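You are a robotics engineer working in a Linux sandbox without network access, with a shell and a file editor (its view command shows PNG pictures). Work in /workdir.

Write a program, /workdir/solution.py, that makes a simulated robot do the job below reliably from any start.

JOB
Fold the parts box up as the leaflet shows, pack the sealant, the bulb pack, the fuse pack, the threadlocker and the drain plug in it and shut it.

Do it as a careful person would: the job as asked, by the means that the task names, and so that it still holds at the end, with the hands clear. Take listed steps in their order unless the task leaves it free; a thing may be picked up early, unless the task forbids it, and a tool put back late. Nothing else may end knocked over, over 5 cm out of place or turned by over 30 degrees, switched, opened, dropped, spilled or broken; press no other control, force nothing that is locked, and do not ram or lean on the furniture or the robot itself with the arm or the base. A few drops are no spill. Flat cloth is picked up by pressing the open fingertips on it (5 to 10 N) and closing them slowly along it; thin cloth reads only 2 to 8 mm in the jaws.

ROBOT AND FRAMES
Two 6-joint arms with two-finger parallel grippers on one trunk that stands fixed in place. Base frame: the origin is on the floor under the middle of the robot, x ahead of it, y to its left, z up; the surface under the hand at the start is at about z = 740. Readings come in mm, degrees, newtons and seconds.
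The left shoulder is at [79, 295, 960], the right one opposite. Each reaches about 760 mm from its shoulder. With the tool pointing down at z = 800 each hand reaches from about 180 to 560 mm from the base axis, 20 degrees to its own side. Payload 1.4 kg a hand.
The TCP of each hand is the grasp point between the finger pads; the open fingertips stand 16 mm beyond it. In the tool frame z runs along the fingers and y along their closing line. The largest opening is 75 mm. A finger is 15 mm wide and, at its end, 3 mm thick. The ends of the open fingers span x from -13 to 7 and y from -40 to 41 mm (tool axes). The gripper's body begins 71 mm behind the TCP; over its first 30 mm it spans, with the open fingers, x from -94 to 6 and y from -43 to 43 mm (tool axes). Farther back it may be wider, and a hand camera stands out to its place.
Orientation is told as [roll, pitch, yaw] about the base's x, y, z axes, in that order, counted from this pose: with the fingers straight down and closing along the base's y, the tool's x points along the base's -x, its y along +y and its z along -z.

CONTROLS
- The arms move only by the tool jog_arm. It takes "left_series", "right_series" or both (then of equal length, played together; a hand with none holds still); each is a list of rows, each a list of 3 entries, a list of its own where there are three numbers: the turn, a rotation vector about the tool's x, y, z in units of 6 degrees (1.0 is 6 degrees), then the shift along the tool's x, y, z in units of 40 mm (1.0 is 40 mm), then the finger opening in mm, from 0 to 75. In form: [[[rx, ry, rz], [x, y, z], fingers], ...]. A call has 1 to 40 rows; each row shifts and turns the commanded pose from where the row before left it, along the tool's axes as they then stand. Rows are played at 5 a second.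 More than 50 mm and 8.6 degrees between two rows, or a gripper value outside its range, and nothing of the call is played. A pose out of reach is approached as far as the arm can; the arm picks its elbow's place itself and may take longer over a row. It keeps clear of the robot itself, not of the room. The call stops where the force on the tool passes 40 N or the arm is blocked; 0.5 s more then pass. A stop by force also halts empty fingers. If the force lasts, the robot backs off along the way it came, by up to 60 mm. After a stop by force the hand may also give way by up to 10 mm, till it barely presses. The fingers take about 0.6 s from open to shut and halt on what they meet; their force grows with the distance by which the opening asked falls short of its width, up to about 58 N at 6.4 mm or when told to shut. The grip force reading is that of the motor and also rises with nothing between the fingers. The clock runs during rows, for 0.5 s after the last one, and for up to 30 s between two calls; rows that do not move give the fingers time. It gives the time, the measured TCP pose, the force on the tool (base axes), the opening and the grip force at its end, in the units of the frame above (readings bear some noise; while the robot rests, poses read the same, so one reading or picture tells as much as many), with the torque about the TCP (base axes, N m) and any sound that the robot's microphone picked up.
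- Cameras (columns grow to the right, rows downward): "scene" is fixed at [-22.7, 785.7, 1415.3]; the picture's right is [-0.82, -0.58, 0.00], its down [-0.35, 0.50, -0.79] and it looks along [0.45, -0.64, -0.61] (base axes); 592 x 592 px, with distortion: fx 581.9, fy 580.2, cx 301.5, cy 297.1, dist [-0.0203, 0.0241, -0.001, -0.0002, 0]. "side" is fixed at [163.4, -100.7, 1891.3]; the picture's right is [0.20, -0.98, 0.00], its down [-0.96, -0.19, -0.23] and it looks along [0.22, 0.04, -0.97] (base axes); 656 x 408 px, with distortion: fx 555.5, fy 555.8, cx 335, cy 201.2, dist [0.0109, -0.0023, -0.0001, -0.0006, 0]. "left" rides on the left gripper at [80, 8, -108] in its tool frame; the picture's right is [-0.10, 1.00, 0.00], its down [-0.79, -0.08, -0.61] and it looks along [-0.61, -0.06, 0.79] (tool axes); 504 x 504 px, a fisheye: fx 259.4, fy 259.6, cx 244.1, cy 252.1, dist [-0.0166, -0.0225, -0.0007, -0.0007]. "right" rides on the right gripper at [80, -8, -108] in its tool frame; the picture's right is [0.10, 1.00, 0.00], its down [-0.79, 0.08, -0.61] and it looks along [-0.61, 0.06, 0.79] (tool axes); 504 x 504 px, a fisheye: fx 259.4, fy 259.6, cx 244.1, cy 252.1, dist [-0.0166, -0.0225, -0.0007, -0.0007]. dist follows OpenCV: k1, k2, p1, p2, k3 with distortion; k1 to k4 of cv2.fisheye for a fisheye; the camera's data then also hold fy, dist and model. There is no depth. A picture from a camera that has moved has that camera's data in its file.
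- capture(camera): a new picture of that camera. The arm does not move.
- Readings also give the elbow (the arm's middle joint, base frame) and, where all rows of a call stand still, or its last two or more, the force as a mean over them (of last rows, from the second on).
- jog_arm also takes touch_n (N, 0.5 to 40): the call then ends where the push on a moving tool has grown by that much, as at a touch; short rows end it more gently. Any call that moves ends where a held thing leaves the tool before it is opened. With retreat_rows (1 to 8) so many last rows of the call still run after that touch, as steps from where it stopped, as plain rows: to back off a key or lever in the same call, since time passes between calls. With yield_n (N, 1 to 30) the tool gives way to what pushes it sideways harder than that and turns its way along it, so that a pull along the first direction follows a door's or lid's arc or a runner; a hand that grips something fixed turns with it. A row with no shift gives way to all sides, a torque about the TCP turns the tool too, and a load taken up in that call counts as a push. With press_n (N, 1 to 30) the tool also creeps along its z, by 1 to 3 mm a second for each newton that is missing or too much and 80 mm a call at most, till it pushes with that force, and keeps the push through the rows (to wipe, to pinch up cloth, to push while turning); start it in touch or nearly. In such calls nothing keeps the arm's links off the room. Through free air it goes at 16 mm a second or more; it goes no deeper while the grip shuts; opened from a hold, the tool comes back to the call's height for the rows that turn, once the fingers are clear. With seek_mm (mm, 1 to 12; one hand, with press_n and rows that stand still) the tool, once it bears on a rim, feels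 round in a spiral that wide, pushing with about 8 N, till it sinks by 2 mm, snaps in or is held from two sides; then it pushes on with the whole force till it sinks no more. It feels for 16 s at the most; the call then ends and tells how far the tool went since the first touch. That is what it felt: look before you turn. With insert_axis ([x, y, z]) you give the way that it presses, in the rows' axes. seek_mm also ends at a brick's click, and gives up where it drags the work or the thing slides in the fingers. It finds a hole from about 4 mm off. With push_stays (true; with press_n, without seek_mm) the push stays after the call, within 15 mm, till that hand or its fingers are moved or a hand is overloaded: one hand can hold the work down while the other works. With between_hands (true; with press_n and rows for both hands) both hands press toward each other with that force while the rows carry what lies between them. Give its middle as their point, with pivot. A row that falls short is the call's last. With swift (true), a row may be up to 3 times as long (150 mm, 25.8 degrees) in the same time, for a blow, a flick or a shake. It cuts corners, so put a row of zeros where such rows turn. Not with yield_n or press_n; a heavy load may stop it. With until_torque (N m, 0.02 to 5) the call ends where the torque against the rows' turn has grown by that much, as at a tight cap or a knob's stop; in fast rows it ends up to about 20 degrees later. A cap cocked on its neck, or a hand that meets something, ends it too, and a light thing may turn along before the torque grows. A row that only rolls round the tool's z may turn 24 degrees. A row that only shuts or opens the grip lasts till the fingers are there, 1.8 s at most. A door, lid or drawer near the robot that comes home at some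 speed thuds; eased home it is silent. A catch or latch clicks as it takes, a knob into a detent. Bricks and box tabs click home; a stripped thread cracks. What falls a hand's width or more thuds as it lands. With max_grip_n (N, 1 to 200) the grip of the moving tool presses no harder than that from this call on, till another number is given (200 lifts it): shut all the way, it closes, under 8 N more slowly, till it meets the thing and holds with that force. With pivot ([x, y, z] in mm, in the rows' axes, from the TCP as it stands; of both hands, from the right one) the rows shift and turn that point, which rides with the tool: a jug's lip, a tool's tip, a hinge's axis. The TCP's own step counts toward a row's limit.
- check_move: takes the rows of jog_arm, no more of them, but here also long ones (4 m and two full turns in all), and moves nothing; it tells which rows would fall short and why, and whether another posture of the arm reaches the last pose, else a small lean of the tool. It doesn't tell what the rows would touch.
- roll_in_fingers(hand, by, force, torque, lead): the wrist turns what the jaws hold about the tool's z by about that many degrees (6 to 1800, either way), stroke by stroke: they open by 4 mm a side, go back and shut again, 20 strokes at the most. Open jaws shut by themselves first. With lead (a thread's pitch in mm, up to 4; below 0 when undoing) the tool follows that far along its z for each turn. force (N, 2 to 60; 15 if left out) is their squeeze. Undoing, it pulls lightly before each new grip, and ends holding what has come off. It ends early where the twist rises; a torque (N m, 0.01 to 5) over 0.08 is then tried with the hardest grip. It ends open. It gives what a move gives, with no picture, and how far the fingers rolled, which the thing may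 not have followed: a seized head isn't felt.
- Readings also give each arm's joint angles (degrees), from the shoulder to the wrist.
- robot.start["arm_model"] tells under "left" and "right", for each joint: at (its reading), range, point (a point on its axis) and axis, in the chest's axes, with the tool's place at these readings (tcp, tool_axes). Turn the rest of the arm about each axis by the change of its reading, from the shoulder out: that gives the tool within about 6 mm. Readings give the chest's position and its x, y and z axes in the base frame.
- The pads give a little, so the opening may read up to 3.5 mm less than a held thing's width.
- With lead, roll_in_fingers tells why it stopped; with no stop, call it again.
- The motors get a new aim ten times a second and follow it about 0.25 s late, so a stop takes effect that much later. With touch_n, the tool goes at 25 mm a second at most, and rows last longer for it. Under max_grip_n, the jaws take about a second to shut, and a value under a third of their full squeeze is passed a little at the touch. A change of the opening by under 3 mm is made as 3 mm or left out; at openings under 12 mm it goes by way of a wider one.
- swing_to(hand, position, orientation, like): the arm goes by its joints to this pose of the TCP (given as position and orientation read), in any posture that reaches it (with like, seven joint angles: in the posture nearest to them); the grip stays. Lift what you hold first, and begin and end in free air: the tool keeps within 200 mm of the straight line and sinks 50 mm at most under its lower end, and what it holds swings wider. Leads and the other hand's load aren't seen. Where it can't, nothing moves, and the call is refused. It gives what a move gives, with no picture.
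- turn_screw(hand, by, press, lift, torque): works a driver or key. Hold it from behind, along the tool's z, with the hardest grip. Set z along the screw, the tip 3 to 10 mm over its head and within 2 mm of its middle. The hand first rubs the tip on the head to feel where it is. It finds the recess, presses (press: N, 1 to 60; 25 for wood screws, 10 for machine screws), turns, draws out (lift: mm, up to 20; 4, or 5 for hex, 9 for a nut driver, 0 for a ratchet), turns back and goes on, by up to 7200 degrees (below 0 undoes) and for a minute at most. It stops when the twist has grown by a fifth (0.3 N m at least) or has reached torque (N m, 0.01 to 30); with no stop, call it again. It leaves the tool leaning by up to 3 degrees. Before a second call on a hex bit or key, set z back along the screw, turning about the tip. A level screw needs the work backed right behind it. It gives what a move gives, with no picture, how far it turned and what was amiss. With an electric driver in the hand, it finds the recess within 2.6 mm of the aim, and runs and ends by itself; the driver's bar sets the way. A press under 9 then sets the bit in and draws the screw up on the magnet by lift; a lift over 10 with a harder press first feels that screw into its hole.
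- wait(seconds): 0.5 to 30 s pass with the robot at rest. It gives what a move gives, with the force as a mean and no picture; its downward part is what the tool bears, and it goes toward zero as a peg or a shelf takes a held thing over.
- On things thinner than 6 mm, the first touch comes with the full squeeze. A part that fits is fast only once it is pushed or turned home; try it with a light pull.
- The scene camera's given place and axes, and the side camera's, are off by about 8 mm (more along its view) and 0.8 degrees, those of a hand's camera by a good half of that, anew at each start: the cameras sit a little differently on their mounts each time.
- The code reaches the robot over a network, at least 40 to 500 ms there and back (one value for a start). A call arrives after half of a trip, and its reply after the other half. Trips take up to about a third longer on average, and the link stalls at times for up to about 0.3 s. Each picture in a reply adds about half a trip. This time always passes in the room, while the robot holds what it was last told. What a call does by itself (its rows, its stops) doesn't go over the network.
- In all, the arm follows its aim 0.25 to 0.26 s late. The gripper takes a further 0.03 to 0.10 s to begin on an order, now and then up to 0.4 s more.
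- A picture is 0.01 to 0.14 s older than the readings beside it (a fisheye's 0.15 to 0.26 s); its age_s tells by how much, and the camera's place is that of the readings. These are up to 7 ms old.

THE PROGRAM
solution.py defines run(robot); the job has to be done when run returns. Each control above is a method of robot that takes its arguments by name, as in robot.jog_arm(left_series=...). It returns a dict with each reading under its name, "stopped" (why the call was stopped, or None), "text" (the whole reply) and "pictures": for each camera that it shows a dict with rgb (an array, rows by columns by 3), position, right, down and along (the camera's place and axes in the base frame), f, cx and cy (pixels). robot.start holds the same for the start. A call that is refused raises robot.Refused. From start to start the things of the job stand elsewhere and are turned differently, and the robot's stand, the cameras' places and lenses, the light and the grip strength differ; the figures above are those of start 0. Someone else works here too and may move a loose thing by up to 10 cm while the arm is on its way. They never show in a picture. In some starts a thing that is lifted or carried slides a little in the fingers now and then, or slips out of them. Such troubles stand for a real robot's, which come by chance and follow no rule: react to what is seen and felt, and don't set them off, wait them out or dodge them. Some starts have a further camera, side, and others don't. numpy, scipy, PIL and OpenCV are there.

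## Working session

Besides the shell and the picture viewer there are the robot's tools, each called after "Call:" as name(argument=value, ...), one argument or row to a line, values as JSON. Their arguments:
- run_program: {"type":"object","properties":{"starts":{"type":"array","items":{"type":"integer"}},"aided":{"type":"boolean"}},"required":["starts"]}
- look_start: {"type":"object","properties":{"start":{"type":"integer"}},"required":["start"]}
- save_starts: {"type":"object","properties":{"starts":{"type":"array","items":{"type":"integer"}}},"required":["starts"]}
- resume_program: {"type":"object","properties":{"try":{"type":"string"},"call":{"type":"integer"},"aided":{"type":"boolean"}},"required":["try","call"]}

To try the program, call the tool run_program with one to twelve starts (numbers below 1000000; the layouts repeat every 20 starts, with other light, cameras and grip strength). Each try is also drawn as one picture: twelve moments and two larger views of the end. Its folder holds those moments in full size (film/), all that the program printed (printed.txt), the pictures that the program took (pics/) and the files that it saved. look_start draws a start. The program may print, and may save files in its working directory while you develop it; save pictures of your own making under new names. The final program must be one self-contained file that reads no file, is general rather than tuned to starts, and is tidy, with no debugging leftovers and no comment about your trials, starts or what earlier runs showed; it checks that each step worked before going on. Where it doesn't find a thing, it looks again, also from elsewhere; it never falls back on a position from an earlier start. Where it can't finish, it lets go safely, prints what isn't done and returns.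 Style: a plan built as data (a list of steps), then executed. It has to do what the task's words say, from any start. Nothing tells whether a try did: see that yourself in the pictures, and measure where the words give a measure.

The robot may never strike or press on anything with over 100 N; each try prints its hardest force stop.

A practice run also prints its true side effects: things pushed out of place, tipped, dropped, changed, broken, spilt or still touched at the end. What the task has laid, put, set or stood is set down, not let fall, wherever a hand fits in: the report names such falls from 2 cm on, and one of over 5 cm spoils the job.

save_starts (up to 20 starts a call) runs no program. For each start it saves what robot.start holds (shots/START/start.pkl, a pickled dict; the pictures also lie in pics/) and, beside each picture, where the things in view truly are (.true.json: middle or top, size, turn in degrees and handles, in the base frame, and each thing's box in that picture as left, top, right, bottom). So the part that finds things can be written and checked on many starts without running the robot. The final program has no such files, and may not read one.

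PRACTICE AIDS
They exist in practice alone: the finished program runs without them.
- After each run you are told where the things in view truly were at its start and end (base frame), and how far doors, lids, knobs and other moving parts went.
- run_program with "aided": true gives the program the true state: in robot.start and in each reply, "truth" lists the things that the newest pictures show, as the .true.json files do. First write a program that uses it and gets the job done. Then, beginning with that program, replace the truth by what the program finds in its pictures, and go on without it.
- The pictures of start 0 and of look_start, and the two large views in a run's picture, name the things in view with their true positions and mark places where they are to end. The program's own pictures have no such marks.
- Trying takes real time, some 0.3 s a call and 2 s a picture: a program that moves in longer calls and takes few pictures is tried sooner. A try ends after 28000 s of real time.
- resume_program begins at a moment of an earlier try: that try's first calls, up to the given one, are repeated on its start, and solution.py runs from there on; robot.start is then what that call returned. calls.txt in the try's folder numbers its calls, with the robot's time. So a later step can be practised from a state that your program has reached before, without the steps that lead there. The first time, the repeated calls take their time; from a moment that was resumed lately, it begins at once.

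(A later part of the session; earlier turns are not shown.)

View /workdir/v/m.png

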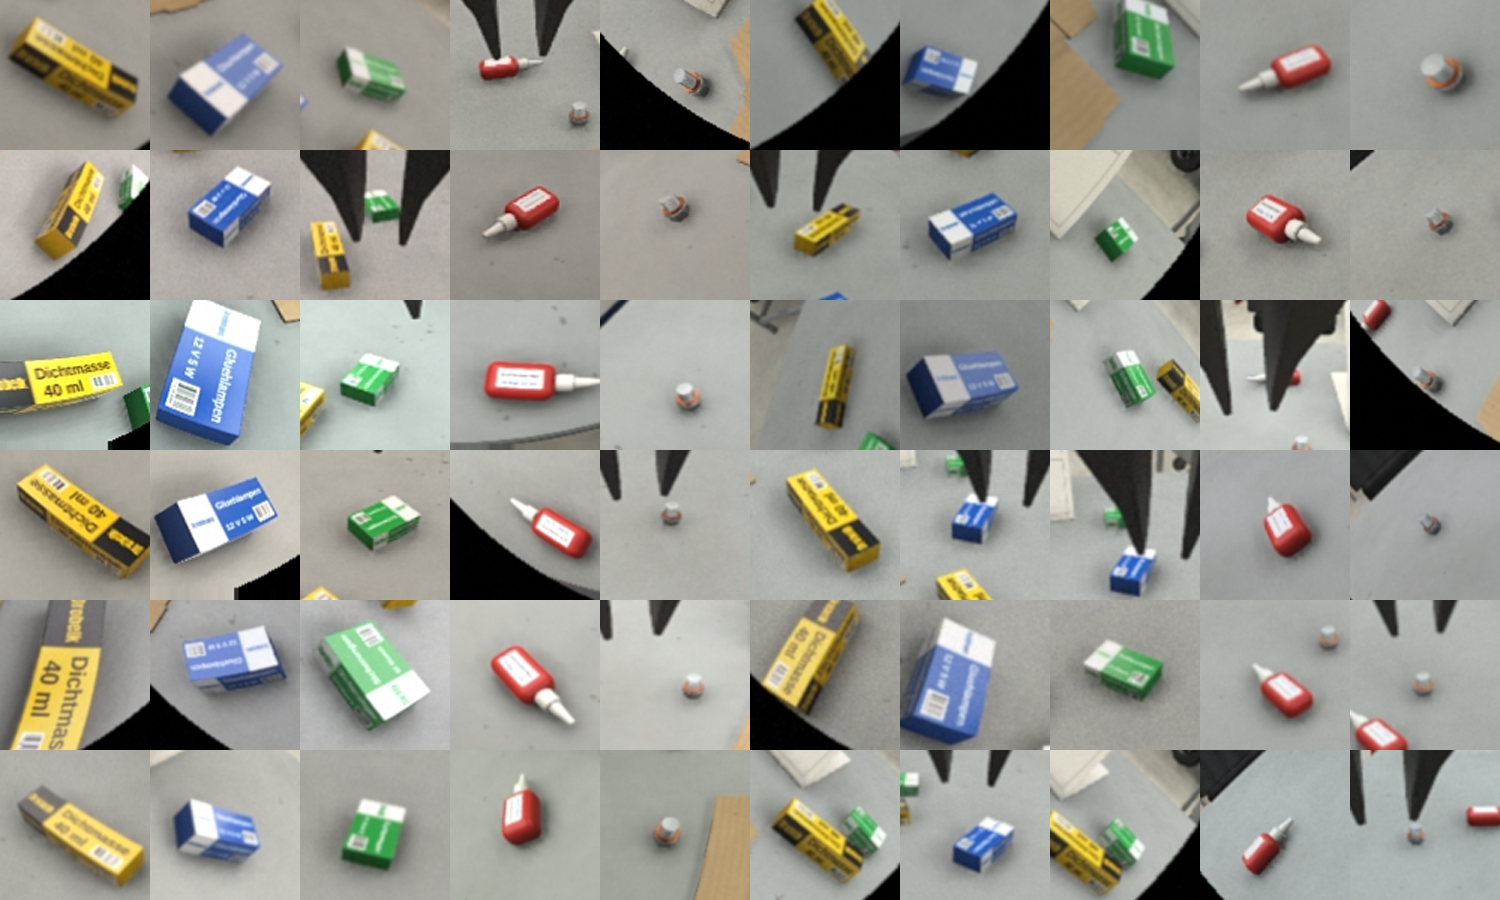

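```bash
cd /workdir; cat > src/p45_calib.py <<'E'


# ---------------------------------------------------------------- where the hands truly are

Shot = namedtuple("Shot", "arm picture postures")
ERROR_SPREAD = vec(0.5, 0.35, 0.6, 2.2, 1.8, 2.8, 4, 4, 5, 0.3, 0.3, 0.3, 1.3, 1.3, 1.3)
SHOT_SPREAD = vec(0.8, 0.8, 0.8, 0.25, 0.25, 0.25)


def view_of(shot):
    balls = np.vstack([arm.balls_at(read + arm.offsets, width) for arm, (read, width) in shot.postures.items()])
    return View(shot.picture, shot.arm.pose_at(shot.postures[shot.arm][0] + shot.arm.offsets) @ shot.arm.camera, balls)


def sighting(shot, box, leeway, reaches):
    """Where a shot has the box, told in the camera's frame, and the weight to give that. None if it is unclear."""
    view = view_of(shot)
    fit = fit_box(box, view, {"pose": leeway}, reaches)
    if fit.found < 25 or fit.share < 0.7:
        return None
    lever = np.eye(6)
    lever[:3, 3:] = np.radians(np.cross(np.eye(3), fit.box.pose[:3, 3] - view.eye)).T
    scatter = fit.scatter + lever @ np.diag(SHOT_SPREAD ** 2) @ lever.T
    return shot, inverse(view.pose) @ fit.box.pose, np.linalg.inv(np.linalg.cholesky(scatter))


def calibrate(arms, shots, box):
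    """Finds the arms' errors and the box's place that make all shots agree. Gives the shots that do agree."""
    first = box.pose

    def misses(values):
        box.pose = small_move(vec(*values[:2], 0, 0, 0, values[2]), first[:3, 3]) @ first
        for arm, errors in zip(arms, np.split(values[3:], len(arms))):
            arm.set_errors(errors * ERROR_SPREAD)
        seen = [(shot.arm.pose_at(shot.postures[shot.arm][0] + shot.arm.offsets) @ shot.arm.camera @ pose, weight)
                for shot, pose, weight in sightings]
        return [weight @ vec(*(T - box.pose)[:3, 3], *turn_of(T[:3, :3] @ box.pose[:3, :3].T)) for T, weight in seen]

    values = np.concatenate([np.zeros(3)] + [arm.errors / ERROR_SPREAD for arm in arms])
    for leeway, reaches in (((25, 25, 20, 3, 3, 5), (40, 28, 18, 12, 8, 5, 3)), ((12, 12, 12, 2, 2, 2), (12, 8, 5, 3))):
        sightings = list(filter(None, (sighting(shot, box, leeway, reaches) for shot in shots)))
        values = least_squares(lambda v: np.concatenate([v[:3] / 100, v[3:], *misses(v)]), values,
                               loss="soft_l1", f_scale=2, max_nfev=20).x
        left_over = misses(values)
    return [shot for (shot, _, _), miss in zip(sightings, left_over) if norm(miss) < 6]
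E
cd dev; cat > cal7.py <<'E'
from vt import *
STS=[0,1,2,3,4,5,9,10,14,16,17,18]
def shots_of(log):
    H=Hands(type('R',(),{'start':log[0][2]}));out=[]
    for n,k,r in log[1:]:
        if n=='capture':
            if k['camera'] in SIDE: out.append(Shot(H.arms[k['camera']],r['pictures'][k['camera']],{a:(a.read,a.width) for a in H.arms.values()}))
        else: H.note(r)
    return H,out
def truths(log):
    P={};items={}
    for n,k,r in log:
        for t in r.get('truth',[]):
            if t['name']=='parts box': c=t['centre'];y=t['yaw']
            elif 'now' in t: n=t['name'][10:];P[TN.get(n,n)]=t['centre']
            elif 'parts' not in t['name']: items[t['name']]=t
    d=vec(*P['flap'][:2])-vec(*P['inner wall'][:2]);y=math.degrees(math.atan2(d[1],d[0]))-90
    T=frame(rz(y),[*c[:2],740])
    return (T@np.diag([-1.,1,1,1]) if abs(wrapped(y))>90 else T),items
def survey(st):
    log=load(f'060_start{st}' if st in STS else f'061_start{st}');H,shots=shots_of(log);T,items=truths(log);f=f'/workdir/dev/cal_{st}.pk'
    if os.path.exists(f):
        E,B=pickle.load(open(f,'rb'));box=Box(B)
        for h in E: H.arms[h].set_errors(E[h])
    else:
        wide=[view_of(s) for s in shots if view_of(s).eye[2]>TABLE+270];t=time.time()
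        box=search_box(Box(frame(None,(400,0,TABLE))),wide,np.arange(0,360,4))
        if box.pose[0,0]<0: box.pose=box.pose@np.diag([-1.,1,1,1])
        good=calibrate(list(H.arms.values()),shots,box)
        print(st,len(wide),len(good),vec(*(box.pose[:2,3]-T[:2,3]),heading(box.pose@inverse(T))),round(time.time()-t,1),*[a.errors for a in H.arms.values()])
        pickle.dump(({h:a.errors for h,a in H.arms.items()},box.pose),open(f,'wb'))
    return H,shots,box,T,items
if __name__=='__main__':
    for st in sys.argv[1:]: survey(int(st))
E
export OMP_NUM_THREADS=1 OPENBLAS_NUM_THREADS=1; (python3 cal7.py 0 1 2 3 4 5 > /tmp/a.txt & python3 cal7.py 9 10 14 16 17 18 > /tmp/b.txt; wait); cat /tmp/a.txt /tmp/b.txt | cut -c1-40
cat > mos.py <<'E'
from cal7 import *
ims=[]
for st in map(int,sys.argv[1:]):
    H,shots,box,T,items=survey(st);P=np.dstack([GRID,np.full(GRID.shape[:2],TABLE)]);S=[]
    for s in shots:
        v=view_of(s);sh=v.shows(P.reshape(-1,3)).reshape(P.shape[:2])&(unit(P-v.eye)[...,2]<-.3);px=v.pixels(P).astype(np.float32)
        m=cv2.remap(s.picture['rgb'],px,None,cv2.INTER_LINEAR).astype(np.float32);m[~sh]=np.nan;S.append(m)
    ims.append(np.nan_to_num(np.nanmedian(S,axis=0))[::-1,::-1,::-1].astype(np.uint8))
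sheet(ims,3)
E
python3 mos.py 0 1 2 3 4 5 9 10 14 16 17 18 2>/dev/null
```

```text
0 8 20 [ 0.3 -0.8 -0.1] 8.4 [ 0.1  0.4  
1 8 20 [ 0.1 -1.4  0.2] 8.2 [ 0.2  0.2  
2 8 20 [ 0.6 -0.5  0. ] 8.3 [-0.2  0.2  
3 8 20 [-0.   0.3  0.1] 8.5 [ 0.3  0.   
4 8 20 [ 1.5 -0.3 -0.3] 8.6 [-0.2  0.2  
5 8 20 [ 0.7  0.3 -0.1] 8.8 [-0.2 -0.1  
9 8 20 [-0.4  1.2 -0.2] 8.0 [-0.3  0.   
10 8 20 [1.5 0.8 0.1] 8.4 [ 0.2 -0.   0.
14 8 20 [-0.4 -0.5 -0. ] 8.2 [ 0.4  0.1 
16 8 20 [ 0.5 -0.1 -0.2] 8.7 [-0.   0.1 
17 8 20 [-0.5  0.3 -0.1] 8.5 [ 0.   0.2 
18 8 20 [-0.3 -0.9  0.1] 8.6 [-0.4  0.1 
```

View /workdir/v/m.png

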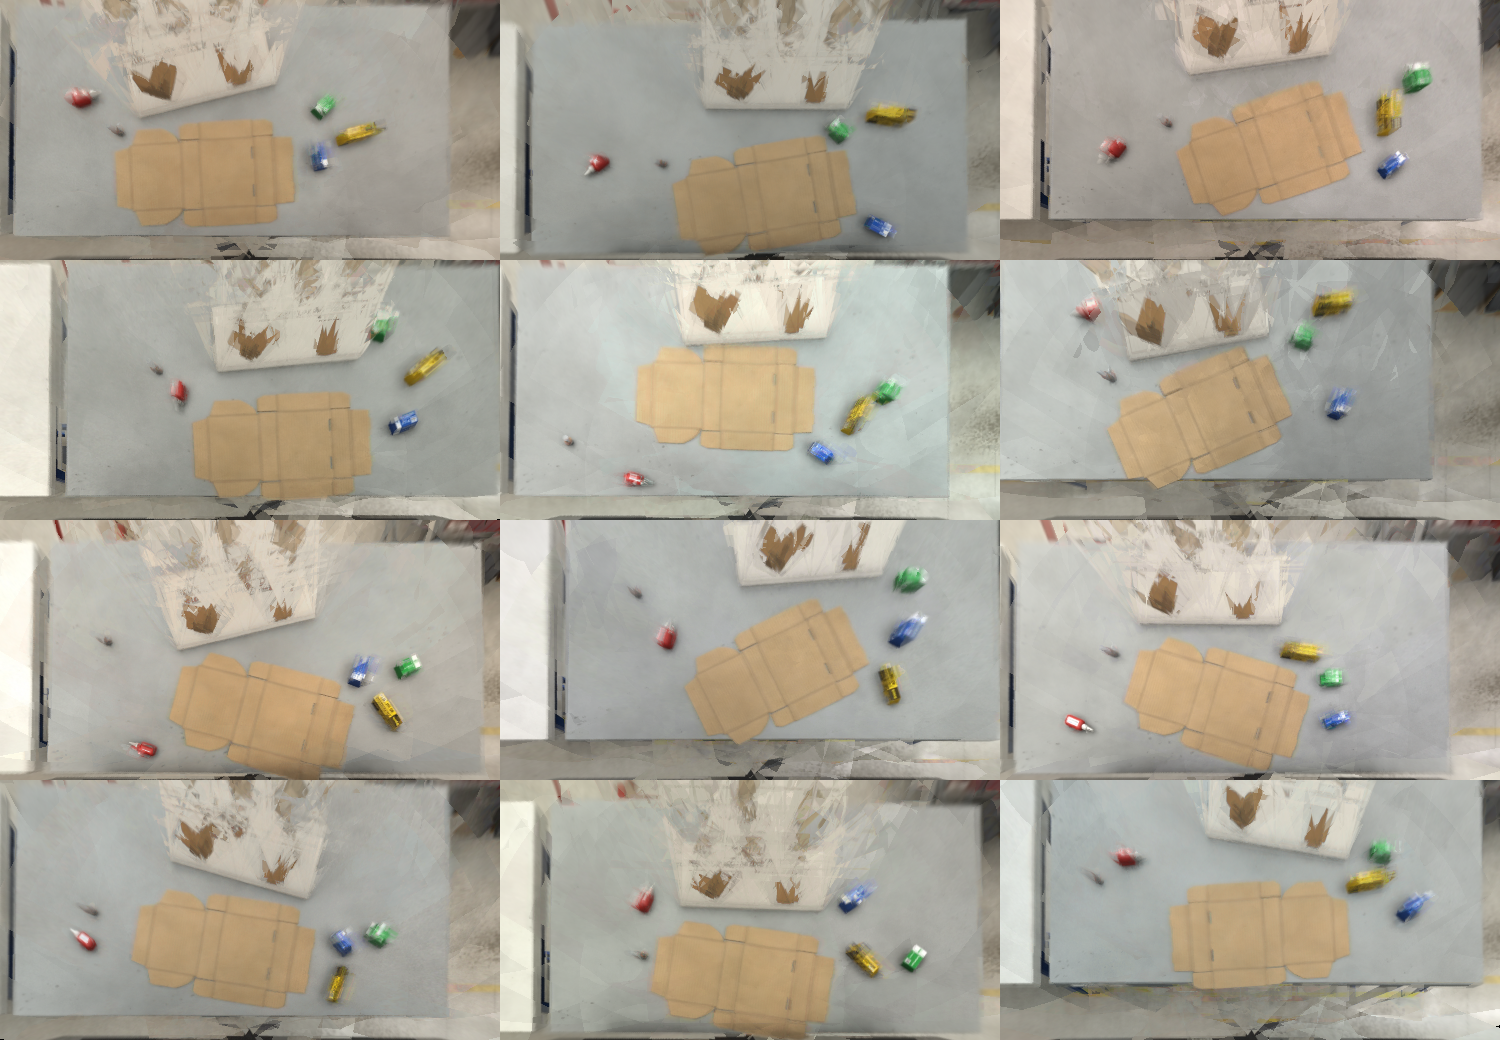

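```bash
cd /workdir; python3 - <<'E'
p='src/p3_vision.py';s=open(p).read()
i=s.index('# ---------------------------------------------------------------- the table seen from above')
s=s[:i]+'''# ---------------------------------------------------------------- the table seen from above

Ground = namedtuple("Ground", "shown light warm green")


class Grid:
    """Points of the table at even steps, from `low` to `high`."""

    def __init__(self, low, high, step):
        self.step = step
        x, y = np.meshgrid(*(np.arange(a, b, step) for a, b in zip(low, high)), indexing="ij")
        self.points = np.dstack([x, y, np.full(x.shape, TABLE)])

    def ground(self, view, height=0.0):
        """The view laid onto the grid, with the table's own shade and colour taken out."""
        points = self.points + height * Z
        shown = view.shows(points.reshape(-1, 3)).reshape(points.shape[:2]) & (unit(points - view.eye)[..., 2] < -0.25)
        pixels = view.pixels(points)
        light, warm, green = (view.values(image, pixels) for image in (view.light, view.warm, view.green))
        if shown.sum() < 200:
            return Ground(shown & False, light, warm, green)
        neutral = shown & (abs(warm) <= np.percentile(abs(warm[shown]), 30) + 0.06)
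        return Ground(shown, *(layer - np.median(layer[neutral]) for layer in (light, warm, green)))

    def stamp(self, shapes, half):
        """A picture of convex shapes (points from the middle, and a value), each drawn over those before."""
        count = int(half / self.step)
        picture = np.zeros((2 * count + 1, 2 * count + 1), np.float32)
        for points, value in shapes:
            corners = np.int32(16 * (points[:, 1::-1] / self.step + count))
            cv2.fillConvexPoly(picture, cv2.convexHull(corners), value, shift=4)
        return picture

    def best_match(self, pose, yaws, score_of):
        """Turns and shifts a pose to where `score_of` (a turned pose, to a score for each grid point) is highest."""
        best = -np.inf, pose
        for yaw in yaws:
            turned = about(pose[:3, 3], Z, yaw) @ pose
            score = score_of(turned)
            if score.max() > best[0]:
                best = score.max(), frame(turned[:3, :3], self.points[np.unravel_index(score.argmax(), score.shape)])
        return best


WHOLE_TABLE = Grid((120, -690), (840, 690), 3.0)


def matched(evidence, stamp):
    return cv2.filter2D(np.float32(evidence), -1, np.float32(stamp), borderType=cv2.BORDER_CONSTANT)


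def shadow_of(points, view):
    """Where the lines of sight through the points meet the table."""
    sight = points - view.eye
    return view.eye + sight * ((TABLE - view.eye[2]) / np.minimum(sight[:, 2:], -20))


def corners_of(low, high):
    return np.array([[x, y, z] for x in (low[0], high[0]) for y in (low[1], high[1]) for z in (low[2], high[2])], float)


def search_box(box, views, yaws):
    """The place on the table where the box's outline best covers what has the card's colour in the views."""
    grounds = [WHOLE_TABLE.ground(view) for view in views]
    cards = [np.where((g.warm > 0.25) & (g.warm < 1.0) & (abs(g.green) < 0.2), 1, -1) * g.shown for g in grounds]

    def score_of(pose):
        panels = [apply(T, np.pad(panel.outline, ((0, 0), (0, 1))))
                  for panel, T in zip(PANELS.values(), Box(pose, box.angles).frames())]
        stamps = [WHOLE_TABLE.stamp([(shadow_of(points, view) - pose[:3, 3], 1) for points in panels], 375) for view in views]
        return sum(map(matched, cards, stamps))

    return Box(WHOLE_TABLE.best_match(box.pose, yaws, score_of)[1], box.angles)


def middle_of(grounds, layer):
    """The median of one layer over the views that show each point."""
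    stack = np.ma.array([layer(ground) for ground in grounds], mask=[~ground.shown for ground in grounds])
    return np.ma.median(stack, axis=0).filled(0)


STAND_WIDTH = 424.0


def find_stand(views):
    """The middle of the front edge of the leaflet's white stand, or None."""
    light = middle_of([WHOLE_TABLE.ground(view) for view in views], lambda g: g.light - np.maximum(0, abs(g.warm) - 0.2))
    light = np.clip(light, -0.15, 0.35) * (WHOLE_TABLE.points[..., 0] > 380)

    def score_of(pose):
        def block(near, far, half):
            return apply(pose, corners_of((near, -half, 0), (far, half, 0)))

        stamp = WHOLE_TABLE.stamp([(block(-15, 18, STAND_WIDTH / 2 + 30), -1), (block(1.5, 18, STAND_WIDTH / 2), 1)], 260)
        return matched(light, np.where(stamp > 0, 1 / (stamp > 0).sum(), stamp / (stamp < 0).sum()))

    score, pose = WHOLE_TABLE.best_match(np.eye(4), np.arange(-35, 36, 1.0), score_of)
    return pose if score > 0.1 else None, score
'''
open(p,'w').write(s)
E
cd dev; cat > st1.py <<'E'
from cal7 import *
ims=[]
for st in map(int,sys.argv[1:]):
    H,shots,box,T,items=survey(st);V=[view_of(s) for s in shots];t=time.time();S,sc=find_stand(V)
    print(st,S[:2,3],round(heading(S)),round(sc,2),round(time.time()-t,1));pickle.dump(S,open(f'stand_{st}.pk','wb'))
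    for v in (V[0],V[1],V[8],V[17]):
        m=v.lens['rgb'][:,:,::-1].copy();c,s_=cos_sin(20);w=212;L=300
        P=[(0,-w,0),(0,w,0),(L*s_,w,L*c),(L*s_,-w,L*c),(0,-w,0),(150,-w,0),(150,w,0),(0,w,0)]
        for a,b in zip(P,P[1:]):
            for p in v.pixels(apply(S,np.linspace(a,b,25))): cv2.circle(m,tuple(p.astype(int)),1,(0,0,255),-1)
        ims.append(cv2.resize(m[::-1,::-1],(375,375),interpolation=cv2.INTER_AREA))
sheet(ims[:12],4)
E
python3 st1.py 17 0 4 1 2 3 5 9 10 14 16 18
```

```text
17 [516. -21.] -2 0.12 1.6
0 [600. 120.] 14 0.13 1.5
4 [657. -21.] 3 0.14 1.5
1 [573. -93.] 0 0.13 1.5
2 [708. -33.] 8 0.15 1.5
3 [ 585. -123.] 5 0.15 1.5
5 [639. 150.] 9 0.1 1.5
9 [561.   0.] 13 0.13 1.5
10 [ 720. -201.] 4 0.15 1.5
14 [591. 123.] -1 0.12 1.5
16 [603.  39.] -16 0.12 1.5
18 [699. -78.] -10 0.15 1.5
```

View /workdir/v/m.png

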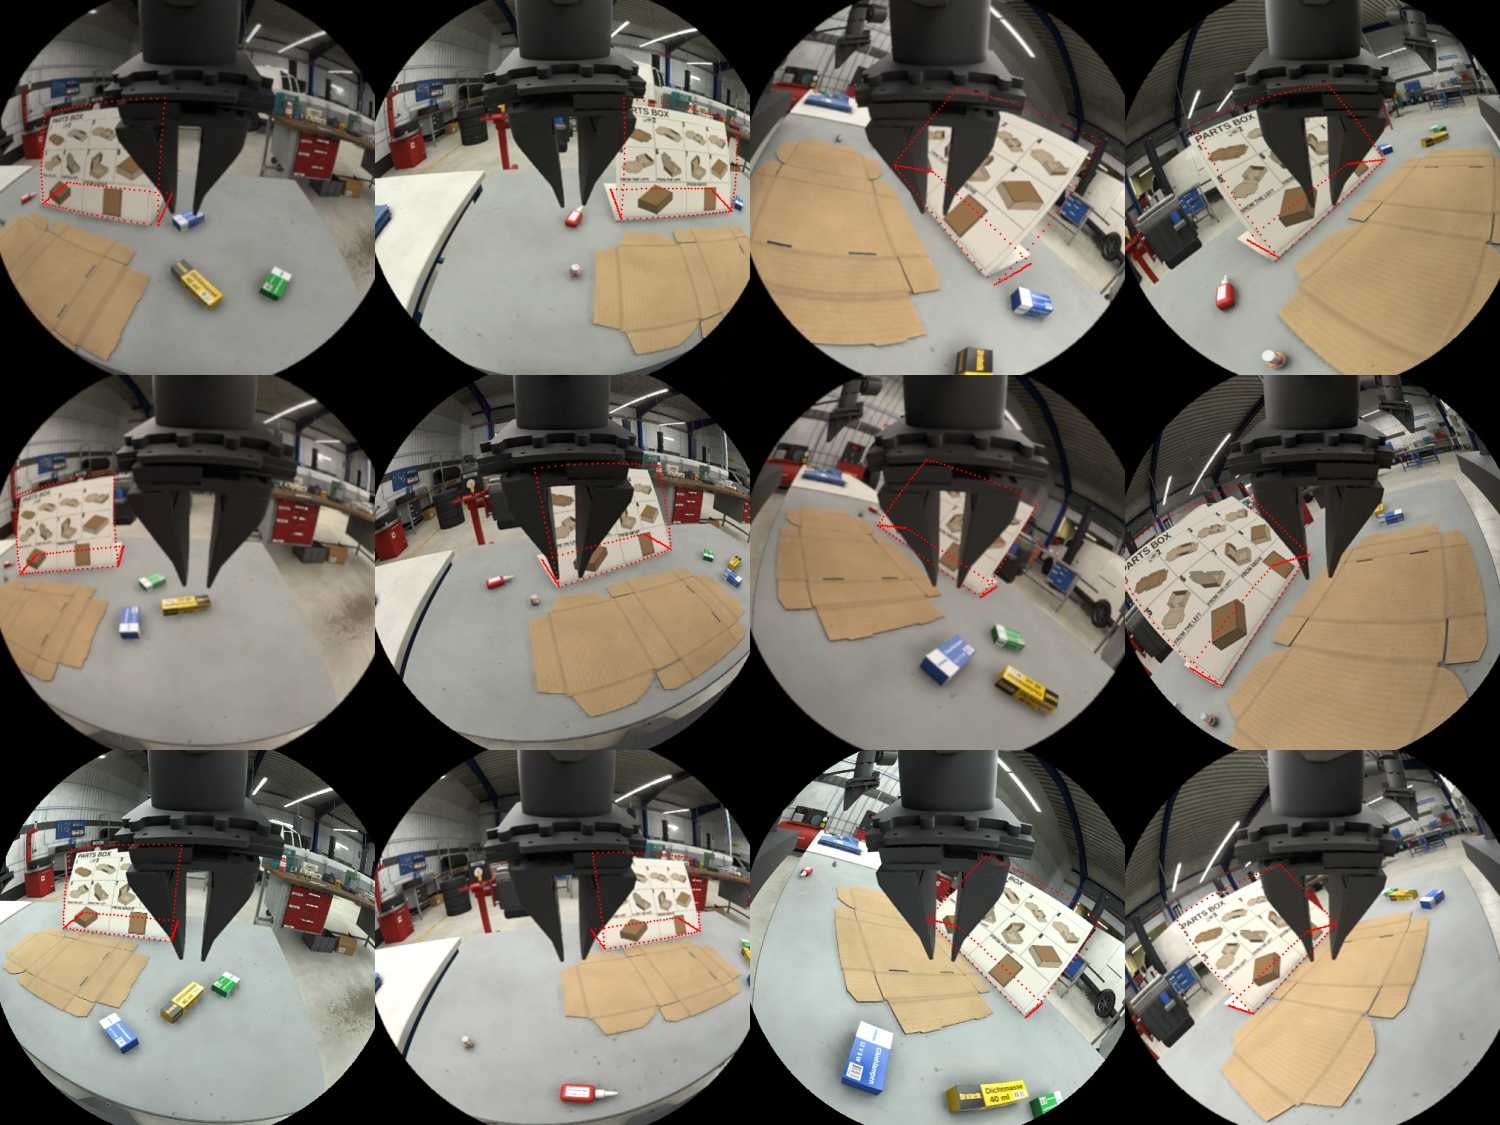

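```bash
cd /workdir/dev; cat > st2.py <<'E'
from cal7 import *
np.set_printoptions(precision=2)
PX=[];PY=[]
for st in STS:
    H,shots,box,T,items=survey(st);V=[view_of(s) for s in shots];S=pickle.load(open(f'stand_{st}.pk','rb'))
    G=[WHOLE_TABLE.ground(v) for v in V];L=[middle_of(G,lambda g:getattr(g,k)).astype(np.float32) for k in('light','warm')]
    def at(P): 
        p=(apply(S,P)[...,1::-1]-WHOLE_TABLE.points[0,0,1::-1])/3
        return [cv2.remap(l,p.astype(np.float32),None,cv2.INTER_LINEAR) for l in L]
    x,y=np.meshgrid(np.arange(-15,28,3.),np.arange(-180,180,3.),indexing='ij');a=[np.median(m,1) for m in at(np.dstack([x,y,0*x]))];PX.append(a)
    if st in(0,5,17): print(st,*a,sep='\n')
    x,y=np.meshgrid(np.arange(9,20,3.),np.arange(-240,241,3.),indexing='ij');a=at(np.dstack([x,y,0*x]))[0].mean(0);mid=np.median(a)/2+np.median(np.r_[a[:3],a[-3:]])/2;w=y[0][a>mid];print(st,'ends',w.min(),w.max(),np.median(a).round(2))
print(np.mean(PX,0))
# board: fit lean from edges
H,shots,box,T,items=survey(17);V=[view_of(s) for s in shots];S=pickle.load(open('stand_17.pk','rb'))
for lean in (18,20,22,24,26,28,30):
    c,s=cos_sin(lean);u,y=np.meshgrid(np.arange(20,260,2.),np.arange(-180,180,2.),indexing='ij');best=[]
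    for x0 in (0,4,8,12):
        P=apply(S,np.dstack([x0+u*s,y,u*c]));A=[]
        for v in V:
            m=v.values(v.light,v.pixels(P));m=m-cv2.GaussianBlur(m,(0,0),5);A.append(np.ma.array(m,mask=~v.shows(P.reshape(-1,3)).reshape(u.shape)))
        best.append(float((np.ma.mean(np.ma.array(A),0)**2).mean()*1000))
    print(lean,np.array(best))
E
python3 st2.py
```

```text
0
[-0.17 -0.2  -0.23 -0.23 -0.15 -0.06 -0.01  0.01  0.03  0.04  0.05  0.06  0.08  0.1   0.1 ]
[0.01 0.01 0.02 0.04 0.06 0.07 0.07 0.07 0.07 0.08 0.08 0.08 0.08 0.08 0.08]
0 ends -240.0 213.0 0.03
1 ends -210.0 228.0 0.03
2 ends -216.0 219.0 0.08
3 ends -219.0 219.0 0.05
4 ends -210.0 240.0 0.05
5
[-0.21 -0.25 -0.22 -0.21 -0.08 -0.04 -0.02 -0.02 -0.    0.02  0.04  0.06  0.07  0.08  0.08]
[0.01 0.02 0.04 0.06 0.07 0.08 0.08 0.08 0.08 0.09 0.09 0.09 0.09 0.09 0.09]
5 ends -216.0 216.0 0.03
9 ends -213.0 216.0 0.06
10 ends -201.0 225.0 0.07
14 ends -216.0 228.0 0.03
16 ends -213.0 240.0 0.03
17
[-0.21 -0.25 -0.27 -0.27 -0.16 -0.05 -0.02 -0.01  0.    0.03  0.05  0.07  0.07  0.07  0.07]
[0.   0.01 0.01 0.04 0.06 0.07 0.08 0.08 0.08 0.09 0.09 0.09 0.09 0.09 0.09]
17 ends -210.0 240.0 0.03
18 ends -219.0 219.0 0.08
[[-0.18 -0.21 -0.23 -0.23 -0.14 -0.04 -0.    0.02  0.03  0.04  0.06  0.07  0.09  0.1   0.1 ]
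 [ 0.01  0.02  0.03  0.05  0.06  0.07  0.07  0.08  0.08  0.08  0.08  0.08  0.08  0.08  0.08]]
18 [5.7  5.87 5.87 5.96]
20 [6.22 6.42 6.62 7.  ]
22 [7.13 7.42 7.84 8.06]
24 [8.46 8.93 8.85 7.75]
26 [10.25  9.45  7.56  5.68]
28 [9.32 6.75 4.88 3.72]
30 [6.09 4.49 3.51 2.87]
```

```bash
cd /workdir/dev; cat > it2.py <<'E'
from cal7 import *
np.set_printoptions(precision=2)
N=('sealant','bulb pack','fuse pack','threadlocker','drain plug');A={n:[] for n in N};near={n:[] for n in N}
for st in STS:
    H,shots,box,T,items=survey(st);V=[view_of(s) for s in shots]
    for n in N:
        t=items[n];F=frame(rz(t['yaw']),[*t['centre'][:2],740]);h={'threadlocker':14,'drain plug':10}.get(n,t['size'][2])
        x,y=np.meshgrid(np.arange(-60,60.1,.5),np.arange(-30,30.1,.5));P=apply(F,np.dstack([x,y,0*x+h]))
        for v in V:
            if v.shows(P[::10,::10].reshape(-1,3)).all() and unit(F[:3,3]-v.eye)[2]<-.72:
                px=v.pixels(P).astype(np.float32);L=np.dstack([v.values(l,px) for l in (v.light,v.warm,v.green)]);L-=np.median(np.r_[L[0],L[-1]],0)
                A[n].append(L);near[n].append((norm(F[:3,3]-v.eye),cv2.remap(v.lens['rgb'],px,None,cv2.INTER_CUBIC)[:,:,::-1]))
ims=[]
for n in N:
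    M=np.median(A[n],0);print(n,len(A[n]));
    for k in range(3): print('  ',M[60+(0 if n=='drain plug' else 24),(slice(90,151,4) if n=='drain plug' else slice(10,231,10)),k])
    ims+=[m for d,m in sorted(near[n],key=lambda a:a[0])[:5]]+[np.uint8(np.mean([m for d,m in near[n]],0))]
sheet(ims,6)
E
python3 it2.py
```

```text
sealant 13
   [-0.02 -0.3  -0.36 -0.36 -0.37 -0.37 -0.39 -0.14  0.08  0.11  0.12  0.13  0.12  0.09  0.11  0.1   0.11  0.11  0.12  0.12  0.13  0.12  0.01]
   [0.   0.01 0.   0.   0.01 0.   0.1  0.68 0.81 0.91 0.97 1.02 1.03 0.96 0.95 0.91 0.9  0.85 0.87 0.95 0.97 0.67 0.07]
   [-0.   -0.   -0.   -0.01 -0.01 -0.02  0.01  0.22  0.35  0.36  0.38  0.37  0.37  0.36  0.35  0.32  0.32  0.29  0.3   0.33  0.38  0.24  0.01]
bulb pack 21
   [-0.01 -0.01 -0.01 -0.    0.2   0.44  0.44  0.44  0.35 -0.17 -0.22 -0.26 -0.2  -0.22 -0.22 -0.23 -0.24 -0.26 -0.16 -0.11 -0.04  0.02  0.03]
   [ 0.    0.    0.   -0.   -0.01 -0.01 -0.01 -0.01 -0.15 -0.7  -0.93 -1.   -0.92 -0.94 -0.93 -0.95 -0.98 -0.91 -0.56 -0.03 -0.    0.   -0.  ]
   [-0.    0.   -0.   -0.   -0.01 -0.02 -0.01 -0.02 -0.04 -0.07 -0.06 -0.06 -0.07 -0.06 -0.06 -0.07 -0.07 -0.07 -0.07 -0.01 -0.   -0.    0.  ]
fuse pack 8
   [ 0.05  0.02  0.    0.   -0.02  0.16  0.43  0.43  0.42  0.07 -0.19 -0.27 -0.27 -0.33 -0.31 -0.31 -0.32 -0.44 -0.43 -0.16 -0.11 -0.05 -0.01]
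   [-0.   -0.   -0.    0.   -0.   -0.01 -0.01 -0.01 -0.02 -0.06 -0.13 -0.18 -0.18 -0.21 -0.21 -0.2  -0.2  -0.21 -0.04 -0.   -0.    0.   -0.  ]
   [-0.   -0.   -0.   -0.    0.   -0.01 -0.01 -0.02  0.    0.26  0.5   0.61  0.61  0.66  0.65  0.65  0.69  0.65  0.22  0.    0.   -0.   -0.  ]
threadlocker 13
   [ 0.   -0.03 -0.04 -0.16 -0.5  -0.45 -0.4  -0.4  -0.4  -0.41 -0.42 -0.41 -0.42 -0.37 -0.24 -0.16 -0.12 -0.07 -0.03 -0.03 -0.02 -0.01  0.01]
   [-0.   -0.    0.01  0.23  0.9   1.    0.94  0.94  0.93  0.94  0.94  0.93  0.91  0.44  0.03  0.01  0.01  0.    0.    0.    0.   -0.   -0.  ]
   [-0.   -0.   -0.   -0.11 -0.42 -0.46 -0.44 -0.43 -0.44 -0.43 -0.43 -0.44 -0.42 -0.19 -0.   -0.    0.    0.    0.    0.    0.    0.    0.  ]
drain plug 10
   [ 0.06  0.11  0.12  0.08 -0.03 -0.08 -0.14 -0.21 -0.26 -0.27 -0.3  -0.41 -0.49 -0.48 -0.47 -0.34]
   [-0.01 -0.02 -0.01 -0.    0.01  0.01 -0.02 -0.02 -0.01  0.04  0.19  0.3   0.35  0.16  0.04  0.01]
   [-0.01 -0.01 -0.01 -0.02 -0.02 -0.01 -0.01 -0.01 -0.01 -0.03 -0.05 -0.07 -0.06 -0.03 -0.01 -0.  ]
```

View /workdir/v/m.png

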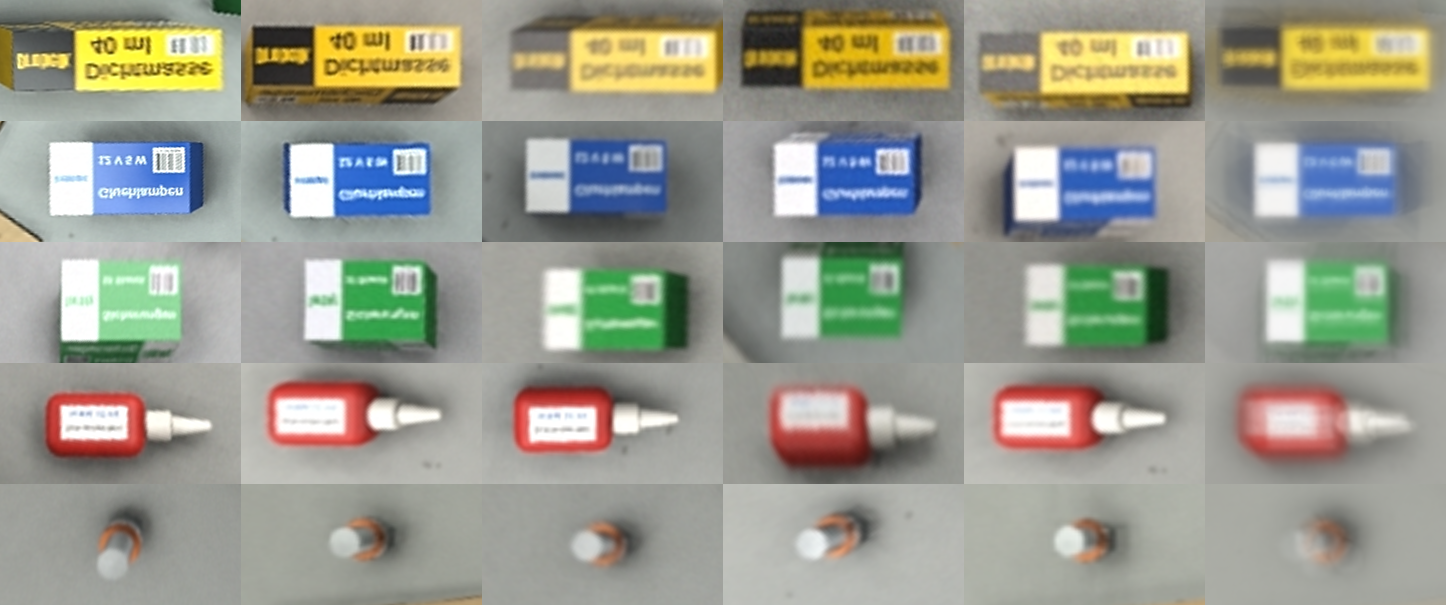

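```bash
cd /workdir; python3 - <<'E'
p='src/p3_vision.py';s=open(p).read()
s=s.replace('''        neutral = shown & (abs(warm) <= np.percentile(abs(warm[shown]), 30) + 0.06)
''','''        far = np.linalg.norm(points - view.eye, axis=2)
        neutral = shown & (abs(warm) <= np.percentile(abs(warm[shown]), 20) + 0.08)
        neutral &= far <= np.median(far[neutral])
''')
i=s.index('STAND_WIDTH = 424.0')
s=s[:i]+'''def outlined(pose, near, far, half):
    return apply(pose, corners_of((near, -half, 0), (far, half, 0)))


STAND_HALF, STAND_LEAN, STAND_LENGTH = 212.0, 26.0, 305.0


def find_stand(views):
    """The middle of the front edge of the leaflet's white stand, or None."""
    grounds = [WHOLE_TABLE.ground(view) for view in views]
    pale = np.clip(middle_of(grounds, lambda g: np.where(g.warm < 0.25, g.light + g.warm, 0)), -0.1, 0.3)

    def score_of(pose):
        shapes = [(outlined(pose, -12, 18, STAND_HALF + 25), -1), (outlined(pose, 1.5, 18, STAND_HALF), 1)]
        stamp = WHOLE_TABLE.stamp(shapes, 250)
        score = matched(pale, np.where(stamp > 0, 1 / (stamp > 0).sum(), stamp / (stamp < 0).sum()))
        return score * (WHOLE_TABLE.points[..., 0] > 400)

    score, pose = WHOLE_TABLE.best_match(np.eye(4), np.arange(-35, 36, 1.0), score_of)
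    return pose if score > 0.1 else None, score


# ---------------------------------------------------------------- the things to pack

# `hue` is the main colour as (warm, green). Each shape has its corners and what it shows of that hue
# and of brightness, from -1 to 1. `grip` is where along its length the thing is taken.
Kind = namedtuple("Kind", "length width height hue shapes grip")


def slab(near, far, half, low, high):
    return corners_of((near, -half, low), (far, half, high))


def drum(radius, low, high):
    return np.array([[*(radius * vec(*cos_sin(angle))), z] for angle in range(0, 360, 30) for z in (low, high)])


def carton(length, width, height, hue, band):
    x, y = length / 2, width / 2
    return Kind(length, width, height, hue, [
        (slab(-x - 7, x + 7, y + 7, 0, height), -1, 0), (slab(-x, x, y, 0, height), 0.4, 0),
        (slab(-x, -0.4 * x, y, height, height), -0.5, band), (slab(-0.4 * x, x, y, height, height), 1, 0)], 0)


KINDS = {
    "sealant": carton(105, 30, 22, (0.95, 0.36), -0.6),
    "bulb pack": carton(70, 36, 23, (-0.94, -0.06), 1),
    "fuse pack": carton(60, 40, 18, (-0.19, 0.64), 1),
    "threadlocker": Kind(83, 32, 20, (0.94, -0.44), [
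        (slab(-48, 16, 23, 2, 18), -1, 0), (slab(9, 38, 4.5, 8, 14), -0.5, 1.5), (slab(-41, 9, 15, 4, 17), 1, 0),
        (slab(-34, 0, 10, 20, 20), -0.3, 0.5)], -14),
    "drain plug": Kind(20, 20, 23, (0.4, -0.08), [
        (drum(17, 0, 20), -0.3, 0), (drum(10, 0, 8), 0, -0.5), (drum(10.5, 9, 10), 1.5, 0), (drum(6.5, 11, 23), -0.3, 0),
        (drum(6.5, 23, 23), -0.3, 0.7)], 0)}


def hue_share(kind, ground):
    """How much of the thing's own colour each point of the ground has, from 0 to 1."""
    warm, green = np.array(kind.hue) / norm(kind.hue) ** 2
    along, across = ground.warm * warm + ground.green * green, ground.warm * green - ground.green * warm
    return np.clip(1.8 * (along - 2.5 * abs(across)), 0, 1)


def fit_thing(kind, views, near):
    """How well the thing fits near that point, from 0 to 1, and its pose there."""
    views = sorted((view for view in views if view.shows(near[None])[0]), key=lambda view: norm(view.eye - near))[:3]
    if not views:
        return 0.0, None
    half = kind.length / 2 + 60
    grid = Grid(near[:2] - half - 25, near[:2] + half + 25, 1.0 if kind.length < 30 else 1.5)
    grounds = [grid.ground(view) for view in views]
    layers = [(g.shown * (2 * hue_share(kind, g) - 1), g.shown * np.clip(g.light / 0.3, -1, 1)) for g in grounds]
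    close = np.linalg.norm(grid.points[..., :2] - near[:2], axis=2) < 12 + kind.length / 5

    def score_of(pose):
        score, best, bare = 0, 0, 0
        for view, (hue, light) in zip(views, layers):
            cast = [(shadow_of(apply(pose, corners), view) - pose[:3, 3], *rest) for corners, *rest in kind.shapes]
            hues, lights = (grid.stamp([(shape[0], shape[k]) for shape in cast], half) for k in (1, 2))
            score += matched(hue, hues) + matched(light, lights)
            best, bare = best + abs(hues).sum() + abs(lights).sum(), bare - hues.sum()
        return (score - bare) / (best - bare) * close

    pose = frame(None, (*near[:2], TABLE))
    if kind.length > kind.width:
        pose = grid.best_match(pose, range(0, 360, 15), score_of)[1]
    return grid.best_match(pose, range(-10, 11, 2) if kind.length > kind.width else [0], score_of)


def search_thing(kind, views, grid, tries=4):
    """The best fit of a thing among the spots of the grid that have its colour and none of it round them."""
    share = middle_of([grid.ground(view, 0.55 * kind.height) for view in views], lambda g: hue_share(kind, g))
    outer = kind.length / 2 + 14
    stamp = grid.stamp([(drum(outer + 12, 0, 0), -1), (drum(outer, 0, 0), 0), (drum(0.6 * kind.width, 0, 0), 1)], outer + 15)
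    score = matched(share, np.where(stamp > 0, 1 / (stamp > 0).sum(), 3 * stamp / (stamp < 0).sum()))
    best = 0.0, None
    for _ in range(tries):
        if score.max() < 0.02 or best[0] > 0.55:
            break
        spot = grid.points[np.unravel_index(score.argmax(), score.shape)]
        score[np.linalg.norm(grid.points - spot, axis=2) < outer] = 0
        best = max(best, fit_thing(kind, views, spot + Z * kind.height / 2), key=lambda fit: fit[0])
    return best
'''
open(p,'w').write(s)
E
cd dev; cat > it3.py <<'E'
from cal7 import *
for st in map(int,sys.argv[1:]):
    H,shots,box,T,items=survey(st);V=[view_of(s) for s in shots];S,sc=find_stand(V);pickle.dump(S,open(f'stand_{st}.pk','wb'));o=f'{st} stand {S[:2,3]} {heading(S):.0f} {sc:.2f} |';t=time.time()
    W=[v for v in V if v.eye[2]>TABLE+270]
    for n,k in KINDS.items():
        q,P=search_thing(k,W,WHOLE_TABLE);t_=items[n]
        o+=f" {q:.2f} "+(f"{P[:2,3]-t_['centre'][:2]} {wrapped(heading(P)-t_['yaw']) if k.length>30 else 0:.0f} |" if P is not None else 'NONE |')
    print(o,round(time.time()-t))
E
export OMP_NUM_THREADS=1 OPENBLAS_NUM_THREADS=1; (python3 it3.py 0 1 2 3 4 5 > /tmp/a.txt 2>&1 & python3 it3.py 9 10 14 16 17 18 > /tmp/b.txt; wait); cat /tmp/a.txt /tmp/b.txt
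```

```text
0 stand [597. 126.] 14 0.17 | 0.64 [0.5 1. ] 0 | 0.64 [ 0.5 -0.5] -1 | 0.64 [-1.   1.5] -2 | 0.59 [0. 0.] 6 | 0.57 [2. 1.] 0 | 5
1 stand [573. -84.] 0 0.17 | 0.67 [ 1.5 -1. ] 4 | 0.68 [ 2. -1.] 2 | 0.66 [-1.   0.5] 2 | 0.63 [0.  1.5] -5 | 0.77 [1. 1.] 0 | 5
2 stand [705. -27.] 8 0.19 | 0.69 [-0.5  0.5] 2 | 0.53 [1. 2.] -1 | 0.71 [-1.   0.5] -2 | 0.64 [1.5 1.5] -8 | 0.78 [2. 0.] 0 | 5
3 stand [ 585. -123.] 5 0.18 | 0.70 [0.  0.5] 1 | 0.51 [ 2.  -4.5] -0 | 0.59 [-5.5  2. ] -1 | 0.59 [2. 0.] -1 | 0.66 [ 3. -1.] 0 | 6
4 stand [657. -24.] 3 0.18 | 0.65 [-1.  0.] -0 | 0.76 [-1.   0.5] -0 | 0.70 [-2.5 -1. ] 0 | 0.56 [2.5 2.5] 3 | 0.59 [2. 4.] 0 | 5
5 stand [636. 150.] 10 0.15 | 0.62 [1.  2.5] -1 | 0.63 [0.  1.5] 1 | 0.69 [1.  0.5] 1 | 0.48 [3. 1.] -14 | 0.55 [2. 2.] 0 | 6
9 stand [558.   9.] 13 0.17 | 0.62 [1.  1.5] 2 | 0.58 [-0.5  1.5] 0 | 0.74 [0.  2.5] 3 | 0.67 [2. 2.] -1 | 0.56 [3. 2.] 0 | 4
10 stand [ 717. -189.] 4 0.20 | 0.66 [0.5 0.5] 0 | 0.71 [-1.5  1. ] 0 | 0.51 [-2.5  1. ] 3 | 0.59 [0.  0.5] 0 | 0.65 [4. 1.] 0 | 4
14 stand [588. 120.] -1 0.17 | 0.55 [0.5 0.5] 1 | 0.62 [1.5 2. ] 2 | 0.54 [1.5 0.5] -2 | 0.55 [11. 35.] -177 | 0.58 [1. 2.] 0 | 5
16 stand [600.  33.] -16 0.17 | 0.76 [0.5 0.5] -0 | 0.70 [-1.5 -1. ] 1 | 0.66 [-1.5 -2. ] -3 | 0.49 [-18. -26.] -178 | 0.45 [-99.  14.] 0 | 6
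17 stand [516.  -9.] -2 0.16 | 0.66 [-1.5 -1. ] 2 | 0.54 [ 2.5 -1.5] 1 | 0.62 [-2.5  0.5] 0 | 0.64 [1.5 1.5] 4 | 0.62 [1. 2.] 0 | 6
18 stand [699. -78.] -10 0.18 | 0.55 [2. 2.] 5 | 0.70 [-1.5  0. ] -3 | 0.45 [1.  2.5] 6 | 0.51 [1. 0.] 5 | 0.47 [0. 0.] 0 | 6
```

```bash
cd /workdir; python3 - <<'E'
p='src/p3_vision.py';s=open(p).read()
s=s.replace("(drum(10, 0, 8), 0, -0.5), (drum(10.5, 9, 10), 1.5, 0), (drum(6.5, 11, 23), -0.3, 0),","(drum(10, 0, 9), 0, -0.5), (drum(10.5, 10.5, 11.5), 1.5, 0), (drum(6.5, 12, 23), -0.3, 0),")
s=s.replace("-0.3, 0.5)], -14)","-0.3, 0.5)], -16)")
s=s.replace("def search_thing(kind, views, grid, tries=4):","def search_thing(kind, views, grid, taken=(), tries=5):")
s=s.replace('''    best = 0.0, None
    for _ in range(tries):''','''    for middle, radius in taken:
        score[np.linalg.norm(grid.points - middle, axis=2) < radius] = 0
    best = 0.0, None
    for _ in range(tries):''')
s=s.replace("    return pose if score > 0.1 else None, score","    return pose if score > 0.09 else None")
open(p,'w').write(s)
E
cd dev; cat > it3.py <<'E'
from cal7 import *
for st in map(int,sys.argv[1:]):
    H,shots,box,T,items=survey(st);V=[view_of(s) for s in shots];o=f'{st} |';t=time.time()
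    W=[v for v in V if v.eye[2]>TABLE+270];taken=[]
    for n,k in KINDS.items():
        q,P=search_thing(k,W,WHOLE_TABLE,taken);t_=items[n];g=apply(frame(rz(t_['yaw']),[*t_['centre'][:2],740]),(k.grip,0,0))
        taken.append((apply(P,(k.grip,0,0)),k.width/2+24))
        f,Q=search_thing(k,W,WHOLE_TABLE,taken+[(g,k.length*.5+40)])
        o+=f" {q:.2f}/{f:.2f} "+(f"{(apply(P,(k.grip,0,0))-g)[:2]} {wrapped(heading(P)-t_['yaw']) if k.length>30 else 0:.0f} |" if P is not None else 'NONE |')
    print(o,Q is not None and Q[:2,3])
E
export OMP_NUM_THREADS=1 OPENBLAS_NUM_THREADS=1; (python3 it3.py 0 1 2 3 4 5 > /tmp/a.txt 2>&1 & python3 it3.py 9 10 14 16 17 18 > /tmp/b.txt; wait); cat /tmp/a.txt /tmp/b.txt
```

```text
0 | 0.64/0.19 [0.5 1. ] 0 | 0.64/0.00 [ 0.5 -0.5] -1 | 0.64/0.00 [-1.   1.5] -2 | 0.59/0.04 [-1.5 -0.7] 6 | 0.55/0.13 [1. 0.] 0 | [552. 696.]
1 | 0.67/0.27 [ 1.5 -1. ] 4 | 0.68/0.18 [ 2. -1.] 2 | 0.66/0.00 [-1.   0.5] 2 | 0.63/0.13 [-1.1  0.6] -5 | 0.74/0.10 [0. 0.] 0 | [839. 259.]
2 | 0.69/0.23 [-0.5  0.5] 2 | 0.53/0.25 [1. 2.] -1 | 0.71/0.00 [-1.   0.5] -2 | 0.64/0.06 [ 0.  -0.2] -8 | 0.75/0.08 [1. 0.] 0 | [ 819. -693.]
3 | 0.70/0.19 [0.  0.5] 1 | 0.51/0.28 [ 2.  -4.5] -0 | 0.59/0.00 [-5.5  2. ] -1 | 0.59/0.06 [ 2.  -0.3] -1 | 0.67/0.05 [ 2. -1.] 0 | [ 124. -123.]
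4 | 0.65/0.27 [-1.  0.] -0 | 0.76/0.00 [-1.   0.5] -0 | 0.70/0.00 [-2.5 -1. ] 0 | 0.56/0.03 [1.7 2.7] 3 | 0.58/0.12 [2. 3.] 0 | [733. 696.]
5 | 0.62/0.23 [1.  2.5] -1 | 0.63/0.00 [0.  1.5] 1 | 0.69/0.00 [1.  0.5] 1 | 0.48/0.04 [-0.9  0.5] -14 | 0.55/0.05 [1. 2.] 0 | [ 804. -692.]
9 | 0.62/0.43 [1.  1.5] 2 | 0.58/0.18 [-0.5  1.5] 0 | 0.74/0.00 [0.  2.5] 3 | 0.67/0.22 [1.7 2.1] -1 | 0.56/0.04 [2. 2.] 0 | [120.  56.]
10 | 0.66/0.18 [0.5 0.5] 0 | 0.71/0.27 [-1.5  1. ] 0 | 0.51/0.00 [-2.5  1. ] 3 | 0.59/0.05 [0.  0.5] 0 | 0.64/0.14 [2. 0.] 0 | [ 363. -426.]
14 | 0.55/0.43 [0.5 0.5] 1 | 0.62/0.00 [1.5 2. ] 2 | 0.54/0.00 [1.5 0.5] -2 | 0.55/0.07 [-1.2  5.4] -177 | 0.57/0.08 [0. 1.] 0 | [118.  74.]
16 | 0.76/0.46 [0.5 0.5] -0 | 0.70/0.00 [-1.5 -1. ] 1 | 0.66/0.00 [-1.5 -2. ] -3 | 0.49/0.03 [0.4 0.2] -178 | 0.44/0.07 [1. 2.] 0 | [ 829. -610.]
17 | 0.66/0.41 [-1.5 -1. ] 2 | 0.54/0.19 [ 2.5 -1.5] 1 | 0.62/0.00 [-2.5  0.5] 0 | 0.64/0.16 [1.1 0.5] 4 | 0.63/0.02 [0. 1.] 0 | [118.  55.]
18 | 0.55/0.27 [2. 2.] 5 | 0.70/0.36 [-1.5  0. ] -3 | 0.45/0.00 [1.  2.5] 6 | 0.51/0.16 [-0.4 -0.2] 5 | 0.47/0.04 [-1.  0.] 0 | [147.   4.]
```

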